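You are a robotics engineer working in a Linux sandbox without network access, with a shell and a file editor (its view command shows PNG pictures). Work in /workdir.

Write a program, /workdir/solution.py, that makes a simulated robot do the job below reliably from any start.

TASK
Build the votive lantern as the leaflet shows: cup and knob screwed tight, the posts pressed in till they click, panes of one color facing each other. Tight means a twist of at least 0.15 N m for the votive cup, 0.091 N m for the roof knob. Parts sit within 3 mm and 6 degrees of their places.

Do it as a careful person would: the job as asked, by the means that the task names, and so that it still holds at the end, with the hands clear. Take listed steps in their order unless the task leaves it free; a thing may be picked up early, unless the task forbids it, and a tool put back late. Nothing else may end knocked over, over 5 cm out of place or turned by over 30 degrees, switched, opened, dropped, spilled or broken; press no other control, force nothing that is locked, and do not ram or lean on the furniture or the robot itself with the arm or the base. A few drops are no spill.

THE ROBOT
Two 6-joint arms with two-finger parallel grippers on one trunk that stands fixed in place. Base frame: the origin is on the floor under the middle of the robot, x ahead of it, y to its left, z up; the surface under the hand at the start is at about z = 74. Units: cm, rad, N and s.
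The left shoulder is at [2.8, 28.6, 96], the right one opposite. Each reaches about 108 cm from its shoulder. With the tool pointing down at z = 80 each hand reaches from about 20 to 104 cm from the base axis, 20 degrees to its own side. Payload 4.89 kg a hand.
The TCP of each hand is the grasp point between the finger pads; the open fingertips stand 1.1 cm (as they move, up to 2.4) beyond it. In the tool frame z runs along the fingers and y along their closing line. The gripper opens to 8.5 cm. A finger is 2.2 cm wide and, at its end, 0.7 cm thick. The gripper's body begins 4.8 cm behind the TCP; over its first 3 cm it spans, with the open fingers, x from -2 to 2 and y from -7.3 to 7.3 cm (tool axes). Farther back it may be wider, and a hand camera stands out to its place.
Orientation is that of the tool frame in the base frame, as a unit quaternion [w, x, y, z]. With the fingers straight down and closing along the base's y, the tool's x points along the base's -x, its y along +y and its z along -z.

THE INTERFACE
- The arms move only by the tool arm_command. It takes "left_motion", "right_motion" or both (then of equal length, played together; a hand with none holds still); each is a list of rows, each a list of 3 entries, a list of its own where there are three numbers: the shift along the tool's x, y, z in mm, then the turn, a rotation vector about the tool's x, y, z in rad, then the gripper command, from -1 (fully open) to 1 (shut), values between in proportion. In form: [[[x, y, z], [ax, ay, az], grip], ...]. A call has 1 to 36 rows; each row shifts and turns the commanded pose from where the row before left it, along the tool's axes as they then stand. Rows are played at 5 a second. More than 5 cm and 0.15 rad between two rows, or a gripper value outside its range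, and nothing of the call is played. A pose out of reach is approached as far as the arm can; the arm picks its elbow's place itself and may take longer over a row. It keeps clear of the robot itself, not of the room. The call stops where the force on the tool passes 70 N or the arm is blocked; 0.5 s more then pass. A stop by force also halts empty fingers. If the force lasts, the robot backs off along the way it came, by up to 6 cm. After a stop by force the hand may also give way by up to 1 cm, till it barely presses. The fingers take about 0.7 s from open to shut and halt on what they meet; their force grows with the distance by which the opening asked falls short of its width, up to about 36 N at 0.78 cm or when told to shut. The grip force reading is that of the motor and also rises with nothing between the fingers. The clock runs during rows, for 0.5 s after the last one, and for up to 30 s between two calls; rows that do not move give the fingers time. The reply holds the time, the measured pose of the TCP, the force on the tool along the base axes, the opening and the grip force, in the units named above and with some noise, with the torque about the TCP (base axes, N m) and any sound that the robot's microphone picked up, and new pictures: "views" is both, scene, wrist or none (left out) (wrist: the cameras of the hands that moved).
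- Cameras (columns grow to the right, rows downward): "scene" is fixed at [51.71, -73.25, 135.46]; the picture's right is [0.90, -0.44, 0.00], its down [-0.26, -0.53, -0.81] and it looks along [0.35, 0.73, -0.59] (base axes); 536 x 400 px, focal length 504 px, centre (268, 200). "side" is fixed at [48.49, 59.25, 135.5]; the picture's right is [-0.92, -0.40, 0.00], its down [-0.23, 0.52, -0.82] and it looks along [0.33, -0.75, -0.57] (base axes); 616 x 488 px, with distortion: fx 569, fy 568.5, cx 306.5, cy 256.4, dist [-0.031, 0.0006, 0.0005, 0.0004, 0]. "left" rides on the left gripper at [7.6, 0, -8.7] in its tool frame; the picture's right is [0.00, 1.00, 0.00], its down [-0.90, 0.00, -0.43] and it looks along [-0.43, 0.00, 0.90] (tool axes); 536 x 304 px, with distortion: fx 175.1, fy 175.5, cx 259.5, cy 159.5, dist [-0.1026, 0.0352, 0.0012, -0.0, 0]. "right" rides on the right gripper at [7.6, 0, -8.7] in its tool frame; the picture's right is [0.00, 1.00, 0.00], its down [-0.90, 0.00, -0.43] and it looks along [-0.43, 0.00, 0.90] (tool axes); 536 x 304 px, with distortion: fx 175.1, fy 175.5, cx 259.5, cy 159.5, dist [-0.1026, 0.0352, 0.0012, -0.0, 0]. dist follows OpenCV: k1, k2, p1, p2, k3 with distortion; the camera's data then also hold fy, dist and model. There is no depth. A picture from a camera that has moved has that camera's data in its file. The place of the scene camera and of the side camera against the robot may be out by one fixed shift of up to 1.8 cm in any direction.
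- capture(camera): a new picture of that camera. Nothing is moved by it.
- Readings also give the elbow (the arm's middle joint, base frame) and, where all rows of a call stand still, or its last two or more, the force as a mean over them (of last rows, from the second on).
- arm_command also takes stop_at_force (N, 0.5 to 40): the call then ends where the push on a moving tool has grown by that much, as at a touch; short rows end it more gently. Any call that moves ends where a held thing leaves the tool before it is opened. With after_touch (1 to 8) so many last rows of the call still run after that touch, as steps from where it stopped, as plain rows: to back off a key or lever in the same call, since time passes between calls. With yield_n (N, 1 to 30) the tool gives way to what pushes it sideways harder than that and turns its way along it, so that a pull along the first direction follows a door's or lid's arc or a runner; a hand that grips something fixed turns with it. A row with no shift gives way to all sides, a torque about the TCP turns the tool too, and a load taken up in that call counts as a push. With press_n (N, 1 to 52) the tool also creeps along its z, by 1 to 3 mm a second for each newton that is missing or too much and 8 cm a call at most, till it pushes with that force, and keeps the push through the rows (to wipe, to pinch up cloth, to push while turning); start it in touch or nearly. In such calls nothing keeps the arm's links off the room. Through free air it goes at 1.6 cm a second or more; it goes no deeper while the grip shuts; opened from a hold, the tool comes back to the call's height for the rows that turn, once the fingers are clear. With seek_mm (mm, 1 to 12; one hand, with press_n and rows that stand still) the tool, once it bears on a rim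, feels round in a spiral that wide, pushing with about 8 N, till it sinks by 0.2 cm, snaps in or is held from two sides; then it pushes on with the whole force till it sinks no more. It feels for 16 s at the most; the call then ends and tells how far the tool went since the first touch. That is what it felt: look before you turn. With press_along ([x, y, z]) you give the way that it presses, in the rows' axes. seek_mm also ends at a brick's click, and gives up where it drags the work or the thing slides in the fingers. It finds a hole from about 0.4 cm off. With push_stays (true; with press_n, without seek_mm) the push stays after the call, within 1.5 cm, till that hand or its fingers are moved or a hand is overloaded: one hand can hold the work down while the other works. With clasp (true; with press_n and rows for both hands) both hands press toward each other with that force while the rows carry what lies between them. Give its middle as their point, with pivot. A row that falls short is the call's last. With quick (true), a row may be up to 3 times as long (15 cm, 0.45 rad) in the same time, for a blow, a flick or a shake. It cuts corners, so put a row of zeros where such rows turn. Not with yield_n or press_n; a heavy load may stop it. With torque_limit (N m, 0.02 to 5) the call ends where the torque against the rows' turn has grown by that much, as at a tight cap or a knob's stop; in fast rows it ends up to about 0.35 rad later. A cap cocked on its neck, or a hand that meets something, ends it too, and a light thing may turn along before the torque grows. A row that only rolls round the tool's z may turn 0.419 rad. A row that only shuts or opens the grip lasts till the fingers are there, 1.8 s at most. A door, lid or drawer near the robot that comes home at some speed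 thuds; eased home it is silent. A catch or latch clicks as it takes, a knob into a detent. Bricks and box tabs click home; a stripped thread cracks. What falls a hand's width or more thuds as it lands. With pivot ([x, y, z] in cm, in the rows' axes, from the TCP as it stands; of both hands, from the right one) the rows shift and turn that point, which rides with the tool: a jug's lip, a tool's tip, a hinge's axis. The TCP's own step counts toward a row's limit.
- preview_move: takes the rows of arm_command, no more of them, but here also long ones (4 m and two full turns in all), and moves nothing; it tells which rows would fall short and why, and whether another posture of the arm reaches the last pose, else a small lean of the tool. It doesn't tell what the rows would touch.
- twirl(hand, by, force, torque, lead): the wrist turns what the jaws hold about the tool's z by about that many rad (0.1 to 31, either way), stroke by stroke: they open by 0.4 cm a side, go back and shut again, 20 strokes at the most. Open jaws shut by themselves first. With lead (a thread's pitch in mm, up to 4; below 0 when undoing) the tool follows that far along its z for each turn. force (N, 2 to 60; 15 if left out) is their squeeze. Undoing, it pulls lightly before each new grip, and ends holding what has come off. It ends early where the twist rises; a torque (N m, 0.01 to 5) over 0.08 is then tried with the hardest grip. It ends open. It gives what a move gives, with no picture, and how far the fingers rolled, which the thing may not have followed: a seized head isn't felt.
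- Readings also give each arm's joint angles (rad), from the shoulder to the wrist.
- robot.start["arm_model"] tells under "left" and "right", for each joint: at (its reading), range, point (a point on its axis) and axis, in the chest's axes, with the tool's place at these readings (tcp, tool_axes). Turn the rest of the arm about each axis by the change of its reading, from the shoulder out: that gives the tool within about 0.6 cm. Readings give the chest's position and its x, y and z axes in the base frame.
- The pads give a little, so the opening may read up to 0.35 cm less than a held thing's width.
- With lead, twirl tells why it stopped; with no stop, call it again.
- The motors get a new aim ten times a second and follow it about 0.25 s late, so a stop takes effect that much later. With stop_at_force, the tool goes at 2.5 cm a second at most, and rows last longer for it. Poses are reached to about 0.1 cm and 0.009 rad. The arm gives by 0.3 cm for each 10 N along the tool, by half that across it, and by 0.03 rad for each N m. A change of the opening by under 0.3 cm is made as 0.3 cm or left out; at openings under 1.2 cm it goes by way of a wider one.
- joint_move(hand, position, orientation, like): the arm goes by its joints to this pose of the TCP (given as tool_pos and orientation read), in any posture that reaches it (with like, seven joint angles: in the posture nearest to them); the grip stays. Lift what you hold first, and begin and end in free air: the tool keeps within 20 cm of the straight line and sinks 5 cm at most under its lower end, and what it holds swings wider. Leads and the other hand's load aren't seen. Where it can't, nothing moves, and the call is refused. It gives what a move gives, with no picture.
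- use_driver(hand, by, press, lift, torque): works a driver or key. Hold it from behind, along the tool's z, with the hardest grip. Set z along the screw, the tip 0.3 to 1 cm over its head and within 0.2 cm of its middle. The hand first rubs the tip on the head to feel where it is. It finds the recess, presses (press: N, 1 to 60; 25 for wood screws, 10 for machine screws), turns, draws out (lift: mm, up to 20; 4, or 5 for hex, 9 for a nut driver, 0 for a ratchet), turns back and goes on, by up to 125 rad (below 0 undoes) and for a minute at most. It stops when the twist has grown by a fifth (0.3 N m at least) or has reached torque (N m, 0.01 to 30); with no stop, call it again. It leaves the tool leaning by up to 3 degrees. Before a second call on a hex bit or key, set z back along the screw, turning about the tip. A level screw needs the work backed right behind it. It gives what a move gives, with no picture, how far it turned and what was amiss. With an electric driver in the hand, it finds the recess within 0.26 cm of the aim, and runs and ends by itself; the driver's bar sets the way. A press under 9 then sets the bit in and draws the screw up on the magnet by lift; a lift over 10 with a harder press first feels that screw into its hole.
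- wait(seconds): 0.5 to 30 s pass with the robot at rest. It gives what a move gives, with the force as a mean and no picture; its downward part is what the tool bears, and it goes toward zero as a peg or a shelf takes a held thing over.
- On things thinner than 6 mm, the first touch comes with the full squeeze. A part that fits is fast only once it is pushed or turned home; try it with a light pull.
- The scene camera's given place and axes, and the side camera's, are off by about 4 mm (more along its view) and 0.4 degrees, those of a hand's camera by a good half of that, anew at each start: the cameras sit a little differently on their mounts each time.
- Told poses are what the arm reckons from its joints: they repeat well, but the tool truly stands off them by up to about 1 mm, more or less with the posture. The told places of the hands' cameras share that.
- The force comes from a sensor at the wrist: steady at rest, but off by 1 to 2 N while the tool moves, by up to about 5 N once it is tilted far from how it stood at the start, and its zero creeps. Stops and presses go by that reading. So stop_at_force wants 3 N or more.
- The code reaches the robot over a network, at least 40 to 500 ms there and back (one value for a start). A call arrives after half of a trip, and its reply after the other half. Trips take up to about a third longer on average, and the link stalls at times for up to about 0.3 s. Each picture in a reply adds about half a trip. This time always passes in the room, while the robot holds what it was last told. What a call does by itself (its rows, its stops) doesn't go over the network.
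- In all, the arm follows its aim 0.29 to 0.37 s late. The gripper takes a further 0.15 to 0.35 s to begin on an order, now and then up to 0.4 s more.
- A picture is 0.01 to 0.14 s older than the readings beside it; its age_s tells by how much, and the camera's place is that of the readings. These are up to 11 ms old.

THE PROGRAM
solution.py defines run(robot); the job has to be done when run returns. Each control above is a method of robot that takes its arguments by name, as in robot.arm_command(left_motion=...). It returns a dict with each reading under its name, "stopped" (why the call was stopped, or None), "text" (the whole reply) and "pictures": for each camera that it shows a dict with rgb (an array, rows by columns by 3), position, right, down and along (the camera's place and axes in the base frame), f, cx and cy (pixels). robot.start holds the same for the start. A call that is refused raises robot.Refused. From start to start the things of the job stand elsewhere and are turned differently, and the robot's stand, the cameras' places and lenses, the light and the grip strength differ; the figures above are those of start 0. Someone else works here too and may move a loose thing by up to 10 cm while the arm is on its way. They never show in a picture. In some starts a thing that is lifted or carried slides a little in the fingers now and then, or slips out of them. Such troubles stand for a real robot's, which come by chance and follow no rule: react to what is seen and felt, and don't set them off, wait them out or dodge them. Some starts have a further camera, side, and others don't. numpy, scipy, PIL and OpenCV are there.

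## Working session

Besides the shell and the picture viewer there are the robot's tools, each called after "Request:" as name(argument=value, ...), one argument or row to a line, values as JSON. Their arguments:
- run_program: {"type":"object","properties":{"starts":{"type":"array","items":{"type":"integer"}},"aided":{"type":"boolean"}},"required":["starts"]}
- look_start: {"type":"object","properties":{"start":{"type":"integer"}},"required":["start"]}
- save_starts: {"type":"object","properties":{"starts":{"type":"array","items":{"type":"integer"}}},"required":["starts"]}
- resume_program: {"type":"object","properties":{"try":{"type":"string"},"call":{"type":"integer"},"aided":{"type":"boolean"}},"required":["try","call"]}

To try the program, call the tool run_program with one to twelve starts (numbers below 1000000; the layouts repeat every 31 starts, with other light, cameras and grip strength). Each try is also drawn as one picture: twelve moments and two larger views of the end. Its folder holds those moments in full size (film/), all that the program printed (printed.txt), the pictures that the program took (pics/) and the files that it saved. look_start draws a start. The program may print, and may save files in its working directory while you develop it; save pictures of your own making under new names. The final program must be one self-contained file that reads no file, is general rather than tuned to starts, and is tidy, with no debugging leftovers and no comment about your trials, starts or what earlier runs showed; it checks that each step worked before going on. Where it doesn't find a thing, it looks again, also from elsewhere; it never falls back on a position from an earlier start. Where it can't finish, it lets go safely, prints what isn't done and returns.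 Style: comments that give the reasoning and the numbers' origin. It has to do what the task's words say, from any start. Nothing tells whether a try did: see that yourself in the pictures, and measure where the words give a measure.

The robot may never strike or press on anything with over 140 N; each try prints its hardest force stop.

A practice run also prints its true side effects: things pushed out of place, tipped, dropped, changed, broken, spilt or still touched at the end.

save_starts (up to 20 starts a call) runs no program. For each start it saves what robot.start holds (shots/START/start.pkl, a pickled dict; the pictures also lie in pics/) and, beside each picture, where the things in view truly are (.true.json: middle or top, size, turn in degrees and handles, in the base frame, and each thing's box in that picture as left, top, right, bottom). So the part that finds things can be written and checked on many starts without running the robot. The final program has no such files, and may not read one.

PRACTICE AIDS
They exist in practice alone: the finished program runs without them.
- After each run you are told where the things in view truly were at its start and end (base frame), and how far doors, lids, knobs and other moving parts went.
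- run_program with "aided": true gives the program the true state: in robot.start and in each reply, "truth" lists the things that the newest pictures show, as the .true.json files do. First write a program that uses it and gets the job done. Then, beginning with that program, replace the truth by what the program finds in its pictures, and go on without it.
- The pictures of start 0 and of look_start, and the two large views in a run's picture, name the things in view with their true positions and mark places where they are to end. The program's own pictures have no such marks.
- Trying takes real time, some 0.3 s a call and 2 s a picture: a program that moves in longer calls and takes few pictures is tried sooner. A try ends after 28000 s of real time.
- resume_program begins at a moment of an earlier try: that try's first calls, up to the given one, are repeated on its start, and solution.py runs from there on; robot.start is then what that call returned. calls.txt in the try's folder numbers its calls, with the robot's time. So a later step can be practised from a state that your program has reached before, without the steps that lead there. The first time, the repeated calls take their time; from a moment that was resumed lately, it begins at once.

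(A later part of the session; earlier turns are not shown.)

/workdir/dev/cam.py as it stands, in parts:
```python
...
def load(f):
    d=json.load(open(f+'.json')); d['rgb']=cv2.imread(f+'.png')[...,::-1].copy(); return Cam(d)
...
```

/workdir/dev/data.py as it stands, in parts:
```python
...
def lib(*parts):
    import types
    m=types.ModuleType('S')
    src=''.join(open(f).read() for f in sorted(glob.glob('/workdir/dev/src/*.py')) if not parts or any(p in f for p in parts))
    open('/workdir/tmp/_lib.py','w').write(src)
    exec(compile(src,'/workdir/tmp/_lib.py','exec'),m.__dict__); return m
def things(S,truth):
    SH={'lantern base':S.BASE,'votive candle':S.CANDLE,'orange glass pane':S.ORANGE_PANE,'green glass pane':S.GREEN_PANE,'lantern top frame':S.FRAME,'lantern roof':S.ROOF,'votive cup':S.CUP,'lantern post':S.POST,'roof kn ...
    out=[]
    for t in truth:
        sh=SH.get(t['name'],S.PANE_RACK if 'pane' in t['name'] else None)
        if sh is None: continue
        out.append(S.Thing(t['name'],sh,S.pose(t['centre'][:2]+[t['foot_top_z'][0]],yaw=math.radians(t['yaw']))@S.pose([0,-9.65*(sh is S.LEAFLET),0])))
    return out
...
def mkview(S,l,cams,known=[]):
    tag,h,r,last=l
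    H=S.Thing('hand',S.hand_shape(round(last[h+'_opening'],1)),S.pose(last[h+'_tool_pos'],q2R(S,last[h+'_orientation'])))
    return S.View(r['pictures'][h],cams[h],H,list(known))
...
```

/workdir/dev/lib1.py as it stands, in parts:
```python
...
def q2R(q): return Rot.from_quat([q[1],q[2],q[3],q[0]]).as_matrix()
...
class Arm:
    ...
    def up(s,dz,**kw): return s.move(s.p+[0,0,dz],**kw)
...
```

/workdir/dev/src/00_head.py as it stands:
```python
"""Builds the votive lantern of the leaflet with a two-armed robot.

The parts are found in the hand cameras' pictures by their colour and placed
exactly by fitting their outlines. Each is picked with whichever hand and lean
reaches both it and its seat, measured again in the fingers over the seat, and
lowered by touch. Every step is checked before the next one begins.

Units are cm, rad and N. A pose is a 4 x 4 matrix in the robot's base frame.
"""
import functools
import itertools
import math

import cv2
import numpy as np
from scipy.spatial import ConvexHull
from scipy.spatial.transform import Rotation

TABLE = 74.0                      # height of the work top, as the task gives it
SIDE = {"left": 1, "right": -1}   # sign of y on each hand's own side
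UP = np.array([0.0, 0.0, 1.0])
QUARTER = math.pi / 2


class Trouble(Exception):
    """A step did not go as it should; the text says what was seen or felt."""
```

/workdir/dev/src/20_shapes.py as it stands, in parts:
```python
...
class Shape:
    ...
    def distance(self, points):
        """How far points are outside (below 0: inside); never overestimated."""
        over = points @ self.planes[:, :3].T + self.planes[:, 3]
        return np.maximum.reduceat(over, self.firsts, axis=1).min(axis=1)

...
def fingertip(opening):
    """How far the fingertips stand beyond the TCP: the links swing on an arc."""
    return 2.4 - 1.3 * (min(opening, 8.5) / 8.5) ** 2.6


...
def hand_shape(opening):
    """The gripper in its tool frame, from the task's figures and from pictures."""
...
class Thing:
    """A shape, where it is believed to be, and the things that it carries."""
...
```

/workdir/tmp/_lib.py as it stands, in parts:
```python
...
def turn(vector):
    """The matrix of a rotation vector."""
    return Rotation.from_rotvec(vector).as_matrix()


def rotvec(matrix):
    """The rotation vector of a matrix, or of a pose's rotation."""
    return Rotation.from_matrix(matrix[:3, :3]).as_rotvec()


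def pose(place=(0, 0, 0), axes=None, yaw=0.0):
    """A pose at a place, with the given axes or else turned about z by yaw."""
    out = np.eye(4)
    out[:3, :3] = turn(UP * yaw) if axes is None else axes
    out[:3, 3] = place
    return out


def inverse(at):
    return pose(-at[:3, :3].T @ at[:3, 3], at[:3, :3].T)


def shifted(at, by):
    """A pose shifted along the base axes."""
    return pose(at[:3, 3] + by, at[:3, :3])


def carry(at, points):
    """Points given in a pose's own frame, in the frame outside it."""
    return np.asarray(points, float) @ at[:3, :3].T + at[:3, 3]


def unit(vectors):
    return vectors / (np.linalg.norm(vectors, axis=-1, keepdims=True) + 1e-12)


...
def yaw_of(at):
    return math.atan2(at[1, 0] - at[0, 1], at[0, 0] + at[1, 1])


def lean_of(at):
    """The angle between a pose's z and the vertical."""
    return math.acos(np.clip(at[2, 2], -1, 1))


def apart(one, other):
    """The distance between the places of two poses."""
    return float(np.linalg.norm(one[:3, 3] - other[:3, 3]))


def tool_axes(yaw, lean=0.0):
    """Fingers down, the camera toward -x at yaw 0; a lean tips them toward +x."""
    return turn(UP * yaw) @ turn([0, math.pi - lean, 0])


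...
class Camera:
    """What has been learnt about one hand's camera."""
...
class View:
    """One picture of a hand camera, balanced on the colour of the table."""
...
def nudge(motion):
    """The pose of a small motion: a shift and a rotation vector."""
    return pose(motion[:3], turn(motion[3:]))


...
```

```bash
cd /workdir; cat > dev/src/40_arm.py <<'E'
# -------------------------------------------------------------------- arms

# Link lengths, worked out from the joint axes of robot.start["arm_model"].
UPPER_ARM, FOREARM, WRIST_OFFSET, WRIST_LINK, TOOL_LENGTH = 42.5, 39.2, 13.4, 10.0, 24.2
LINK_RADIUS = 5.8   # covers the housings of the wrist and forearm
ROLL_LIMIT = 2.98   # the last joint ends at 3.05 rad either way
LEAST_SPARE = 0.5   # reach kept in hand, since a straight elbow moves poorly
WIDE_OPEN = 8.5


def shoulder(side):
    return np.array([6.0, 42.0 * side, 96.0])


def posture(side, tool):
    """For a tool pose: the reach to spare, the last joint's angle, points along the links."""
    fingers = tool[:3, 2]
    wrist = tool[:3, 3] - TOOL_LENGTH * fingers
    x, y, _ = wrist - shoulder(side)
    heading = math.atan2(y, x) + side * math.asin(min(WRIST_OFFSET / math.hypot(x, y), 1))
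    across = np.array([-math.sin(heading), math.cos(heading), 0])
    axis = unit(np.cross(fingers, across))
    roll = math.atan2(axis @ tool[:3, 1], -axis @ tool[:3, 0])
    knuckle = wrist - WRIST_LINK * axis
    end = knuckle + side * WRIST_OFFSET * across
    span = np.linalg.norm(end - shoulder(side))
    back = (shoulder(side) - end) / span
    bend = math.acos(np.clip((FOREARM ** 2 + span ** 2 - UPPER_ARM ** 2) / (2 * FOREARM * span), -1, 1))
    forearm = back * math.cos(bend) + np.cross(across, back) * math.sin(bend)
    links = [wrist + 5 * fingers, wrist, wrist - 3 * fingers, (wrist + knuckle) / 2, knuckle,
             (knuckle + end) / 2] + [end + k * forearm for k in (0, 7, 14, 21, 28)]
    return UPPER_ARM + FOREARM - span, roll, np.array(links)


def within_reach(side, tool):
    """The pose, drawn in toward the shoulder if it lies beyond the arm's reach."""
    for _ in range(3):
        lack = LEAST_SPARE - posture(side, tool)[0]
        if lack > 0:
            tool = shifted(tool, lack * unit((shoulder(side) - tool[:3, 3]) * [1, 1, 0]))
    return tool


def heading_to(side, point):
    """The bearing of a point from a shoulder."""
    x, y, _ = point - shoulder(side)
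    return math.atan2(y, x)


def line(start, end, step=3.0, extra_turns=0):
    """Poses from start (left out) to end, spinning about the vertical on the way.

    They are at most step cm and 0.13 rad apart; a row may take 5 cm and 0.15 rad.
    """
    spin = yaw_of(end @ inverse(start))
    rest = rotvec(inverse(pose(yaw=spin) @ start) @ end)
    spin += 2 * math.pi * extra_turns
    count = max(1, math.ceil(apart(start, end) / step),
                math.ceil((abs(spin) + np.linalg.norm(rest)) / 0.13))
    return [pose(start[:3, 3] + share * (end - start)[:3, 3],
                 turn(UP * spin * share) @ start[:3, :3] @ turn(rest * share))
            for share in np.arange(1, count + 1) / count]


class Arm:
    """One arm. Rows add up on the commanded pose, so that is tracked here as the aim."""

    def __init__(self, robot, name):
        self.robot, self.name, self.side = robot, name, SIDE[name]
        self.camera = Camera()
        self.reply = robot.start
        self.aim = self.tool
        self.asked = WIDE_OPEN          # the opening that the fingers are told
        self.held = self.in_hand = None  # a part, and its pose in the tool frame
        self.clicks = 0

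    def read(self, key):
        return self.reply[f"{self.name}_{key}"]

    @property
    def tool(self):
        w, x, y, z = self.read("orientation")
        return pose(self.read("tool_pos"), Rotation.from_quat([x, y, z, w]).as_matrix())

    @property
    def opening(self):
        return round(max(self.read("opening"), 0.0), 1)

    def take_in(self, reply):
        self.reply = reply
        self.clicks += "snap" in reply["text"]
        if self.held:
            self.held.at = self.tool @ self.in_hand

    def play(self, poses, **options):
        """Goes through the poses; gives the reason if that was cut short, else None."""
        grip = 1 - 2 * self.asked / WIDE_OPEN
        for first in range(0, len(poses), 36):
            start, rows = self.aim, []
            for aim in poses[first:first + 36]:
                change = inverse(self.aim) @ aim
                rows.append([(10 * change[:3, 3]).tolist(), rotvec(change).tolist(), grip])
                self.aim = aim
            self.take_in(self.robot.arm_command(**{f"{self.name}_motion": rows}, **options))
            stopped = self.reply["stopped"]
            if stopped and "row's line" in stopped:
                way = unit((self.aim - start)[:3, 3])
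                self.aim = shifted(self.aim, way * (way @ (self.tool - self.aim)[:3, 3]))
                return stopped
            if stopped or "out of reach" in self.reply["text"]:
                self.aim = self.tool
                return stopped or "a pose was out of reach"
        return None

    def follow(self, poses):
        """A move through free air."""
        stopped = self.play(poses)
        if stopped:
            raise Trouble(f"the {self.name} hand was stopped: {stopped}")
        # The aim is only known from rounded readings; at rest in the air it is
        # drawn toward them, which keeps errors from adding up.
        error = inverse(self.aim) @ self.tool
        self.aim = self.aim @ nudge(0.3 * np.r_[error[:3, 3], rotvec(error)])

    def go(self, goal, step=3.0):
        self.follow(line(self.aim, goal, step))

    def rise(self, height):
        self.go(within_reach(self.side, shifted(self.aim, UP * height)), step=1.0)

    def feel(self, goal, force=4.0):
        """Creeps toward a pose; tells whether a touch ended that."""
        stopped = self.play(line(self.aim, goal, step=0.3), stop_at_force=force)
        if stopped and "row's line" not in stopped:
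            raise Trouble(f"the {self.name} hand was stopped: {stopped}")
        return bool(stopped)

    def fingers(self, opening):
        if opening != self.asked:
            self.asked = opening
            self.play([self.aim])

    def look(self, things):
        """A picture of this hand's camera, taken once the arm has come to rest."""
        self.play([self.aim] * 2, views="wrist")
        hand = Thing("hand", hand_shape(self.opening), self.tool)
        return View(self.reply["pictures"][self.name], self.camera, hand, things)


E
cat > dev/src/50_plan.py <<'E'
# ---------------------------------------------------------------- planning

class Space:
    """The room for one arm's moves: things as points, the table, and the other arm."""

    def __init__(self, side, things, other_tool):
        self.side = side
        self.points = np.vstack([carry(thing.at, thing.shape.skin) for thing in things]
                                + [np.zeros((1, 3))])
        self.other = np.vstack([posture(-side, other_tool)[2],
                                carry(other_tool, [[0, 0, -4], [5, 0, -10], [0, 0, -12]])])

    def gap(self, shape, at):
        """The least distance from a shape to the things."""
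        near = self.points[np.abs(self.points - carry(at, shape.middle)).max(1) < shape.radius + 3]
        return shape.distance(carry(inverse(at), near)).min(initial=3.0)

    def clearance(self, tool, opening, load=None, floor=0.0):
        """The least distance from hand, links and load, a (shape, pose in hand), to anything.

        Fingertips work close over the table, so floor cm are added to the distance from it.
        """
        links = posture(self.side, tool)[2]
        bodies = [(hand_shape(opening), tool)] + ([(load[0], tool @ load[1])] if load else [])
        gaps = [self.gap(shape, at) for shape, at in bodies]
        gaps += [carry(at, shape.corners)[:, 2].min() - TABLE + floor for shape, at in bodies]
        high = self.points[self.points[:, 2] > links[:, 2].min() - LINK_RADIUS - 3]
        gaps.append(cdist(links, high).min(initial=99) - LINK_RADIUS)
        gaps.append(links[:, 2].min() - TABLE - LINK_RADIUS)
        gaps.append(cdist(np.vstack([links, carry(tool, [[0, 0, -6]])]), self.other).min()
                    - 2 * LINK_RADIUS - 5)
        return min(gaps)

    def route(self, start, goal, opening, load=None):
        """Poses that lead from start to goal well clear of everything, as low as will do."""
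        ends = [(end, self.clearance(end, opening, load)) for end in (start, goal)]
        level = max(start[2, 3], goal[2, 3])
        near_robot = pose([58, 18 * self.side, 0], tool_axes(0))
        for detour, rise in itertools.product(([], [near_robot]), (None, 0, 2, 4, 7, 10, 14, 19)):
            if rise is None:
                stops = [start, goal]
            else:
                stops = [start] + [shifted(at, UP * (level + rise - at[2, 3]))
                                   for at in [start] + detour + [goal]] + [goal]
            poses = self.join(stops)
            # 1.5 cm is kept, except near an end that has less.
            if poses and all(
                    self.clearance(at, opening, load)
                    > min([1.5] + [gap - 0.15 + 0.15 * apart(at, end) for end, gap in ends])
                    for at in poses):
                return poses
        raise Trouble("no clear way to the next pose")

    def join(self, stops):
        """Poses through the stops, spinning the way round that the last joint allows."""
        poses = []
        for start, end in zip(stops, stops[1:]):
            for extra_turns in (0, 1, -1):
                leg = [within_reach(self.side, at) for at in line(start, end, 2.5, extra_turns)]
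                rolls = [posture(self.side, at)[1] for at in [start] + leg]
                if np.abs(np.diff(rolls)).max() < 1 and np.abs(rolls[1:]).max() < ROLL_LIMIT + 0.04:
                    break
            else:
                return None
            poses += leg
        return [at for start, end in zip([stops[0]] + poses, poses) for at in line(start, end, 3.5)]


def strain(side, tools):
    """A cost that grows as poses near the arm's limits; infinite beyond them."""
    cost = 0
    for tool in tools:
        spare, roll, _ = posture(side, tool)
        lean = math.pi - lean_of(tool)
        if spare < LEAST_SPARE or abs(roll) > ROLL_LIMIT or lean > 1.0:
            return math.inf
        cost = max(cost, 4 * lean ** 2 + 0.03 * roll ** 2 + 0.3 * max(2.5 - spare, 0))
    return cost


def pinch(point, bearing, lean, width):
    """The tool pose that pinches a vertical line, its fingertips reaching down to a point.

    bearing and lean are those of tool_axes. With a lean, the line is kept near the
    tips' lower corner, so that the pads cover as much of it as they can.
    """
    axes = tool_axes(bearing, lean)
    aside = 0.9 * math.sin(lean)
    height = (1.1 - abs(aside)) * abs(math.sin(lean))
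    return pose(point + UP * height - axes @ [aside, 0, fingertip(width)], axes)


E
python3 - <<'E'
s=open('/workdir/dev/src/00_head.py').read()
s=s.replace("from scipy.spatial.transform","from scipy.spatial.distance import cdist\nfrom scipy.spatial.transform")
open('/workdir/dev/src/00_head.py','w').write(s)
import sys; sys.path.insert(0,'/workdir/dev'); from data import *
S=lib(); np.set_printoptions(precision=2,suppress=True,linewidth=200)
L=pickle.load(open('runs/010_start23/log.pkl','rb'))
for l in L[2:8:2]+L[9:16:2]:
    h=l[1]; r=l[3]; t=S.pose(r[h+'_tool_pos'],q2R(S,r[h+'_orientation'])); sp,ro,li=S.posture(S.SIDE[h],t)
    print(h,round(sp,1),round(ro,3),r[h+'_joint angles'][-1],li[-1]+(li[-1]-li[-2])*11.2/7,r[h+'_elbow'])
print(S.tool_axes(0.3,0.4)); print(S.pinch(np.zeros(3),0,.5,2))
# vertical reach for the knob in all layouts
import json
for k in range(31):
    for f in glob.glob(f'shots/{k}/pics/*.true.json'):
        b=[t for t in json.load(open(f))['things'] if t['name']=='lantern base']
        if b:
            c=b[0]['centre']; print(k,c[:2],round(max(S.posture(s,S.pose([c[0],c[1],97],S.tool_axes(0)))[0] for s in (1,-1)),1),end='; '); break
E
```

```text
left 5.0 -0.301 0.302 [ 37.01  32.37 123.42] [36.79, 31.7, 123.4]
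left 3.2 0.156 -0.155 [ 40.49  28.84 117.05] [40.31, 28.2, 117.02]
left 3.3 1.65 -1.649 [ 40.45  28.81 117.11] [40.19, 28.18, 117.09]
right 8.7 -0.021 -0.021 [ 34.75 -42.54 127.29] [34.81, -41.79, 127.3]
right 20.2 0.392 0.393 [ 20.96 -35.78 135.29] [20.69, -35.08, 135.3]
right 3.3 -1.658 -1.658 [ 41.02 -30.72 117.28] [40.79, -30.0, 117.2]
right 12.5 -0.156 -0.157 [ 35.03 -33.24 125.78] [34.81, -32.6, 125.79]
[[-0.88 -0.3   0.37]
 [-0.27  0.96  0.12]
 [-0.39  0.   -0.92]]
[[-0.88  0.    0.48 -0.76]
 [ 0.    1.    0.    0.  ]
 [-0.48  0.   -0.88  2.61]
 [ 0.    0.    0.    1.  ]]
0 [79.6, -5.2] 6.2; 1 [78.2, -3.6] 6.7; 2 [64.3, 13.2] 22.4; 3 [61.3, -9.5] 23.3; 4 [76.2, 5.4] 9.2; 5 [77.0, -4.0] 7.9; 6 [61.6, -7.6] 22.1; 7 [65.1, 0.9] 16.0; 8 [66.7, 10.6] 19.4; 9 [63.9, -23.1] 26.2; 10 [81.6, -3.4] 3.7; 11 [60.4, -17.4] 27.3; 12 [75.3, -2.5] 8.6; 13 [78.8, 3.5] 6.1; 14 [76.4, -7.0] 9.7; 15 [75.4, -5.0] 9.7; 16 [68.9, 11.6] 17.9; 17 [77.2, 4.5] 7.9; 18 [64.9, -1.7] 16.5; 19 [61.3, 1.4] 19.1; 20 [77.3, 0.8] 6.1; 21 [78.8, -6.7] 7.5; 22 [69.1, -6.0] 15.3; 23 [84.0, -2.6] 1.3; 24 [65.2, -4.7] 17.8; 25 [74.4, -15.0] 14.5; 26 [70.7, 4.2] 13.2; 27 [76.4, 1.6] 7.3; 28 [79.2, -6.4] 7.0; 29 [62.9, -1.1] 17.7; 30 [62.6, 3.1] 19.0; 
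```

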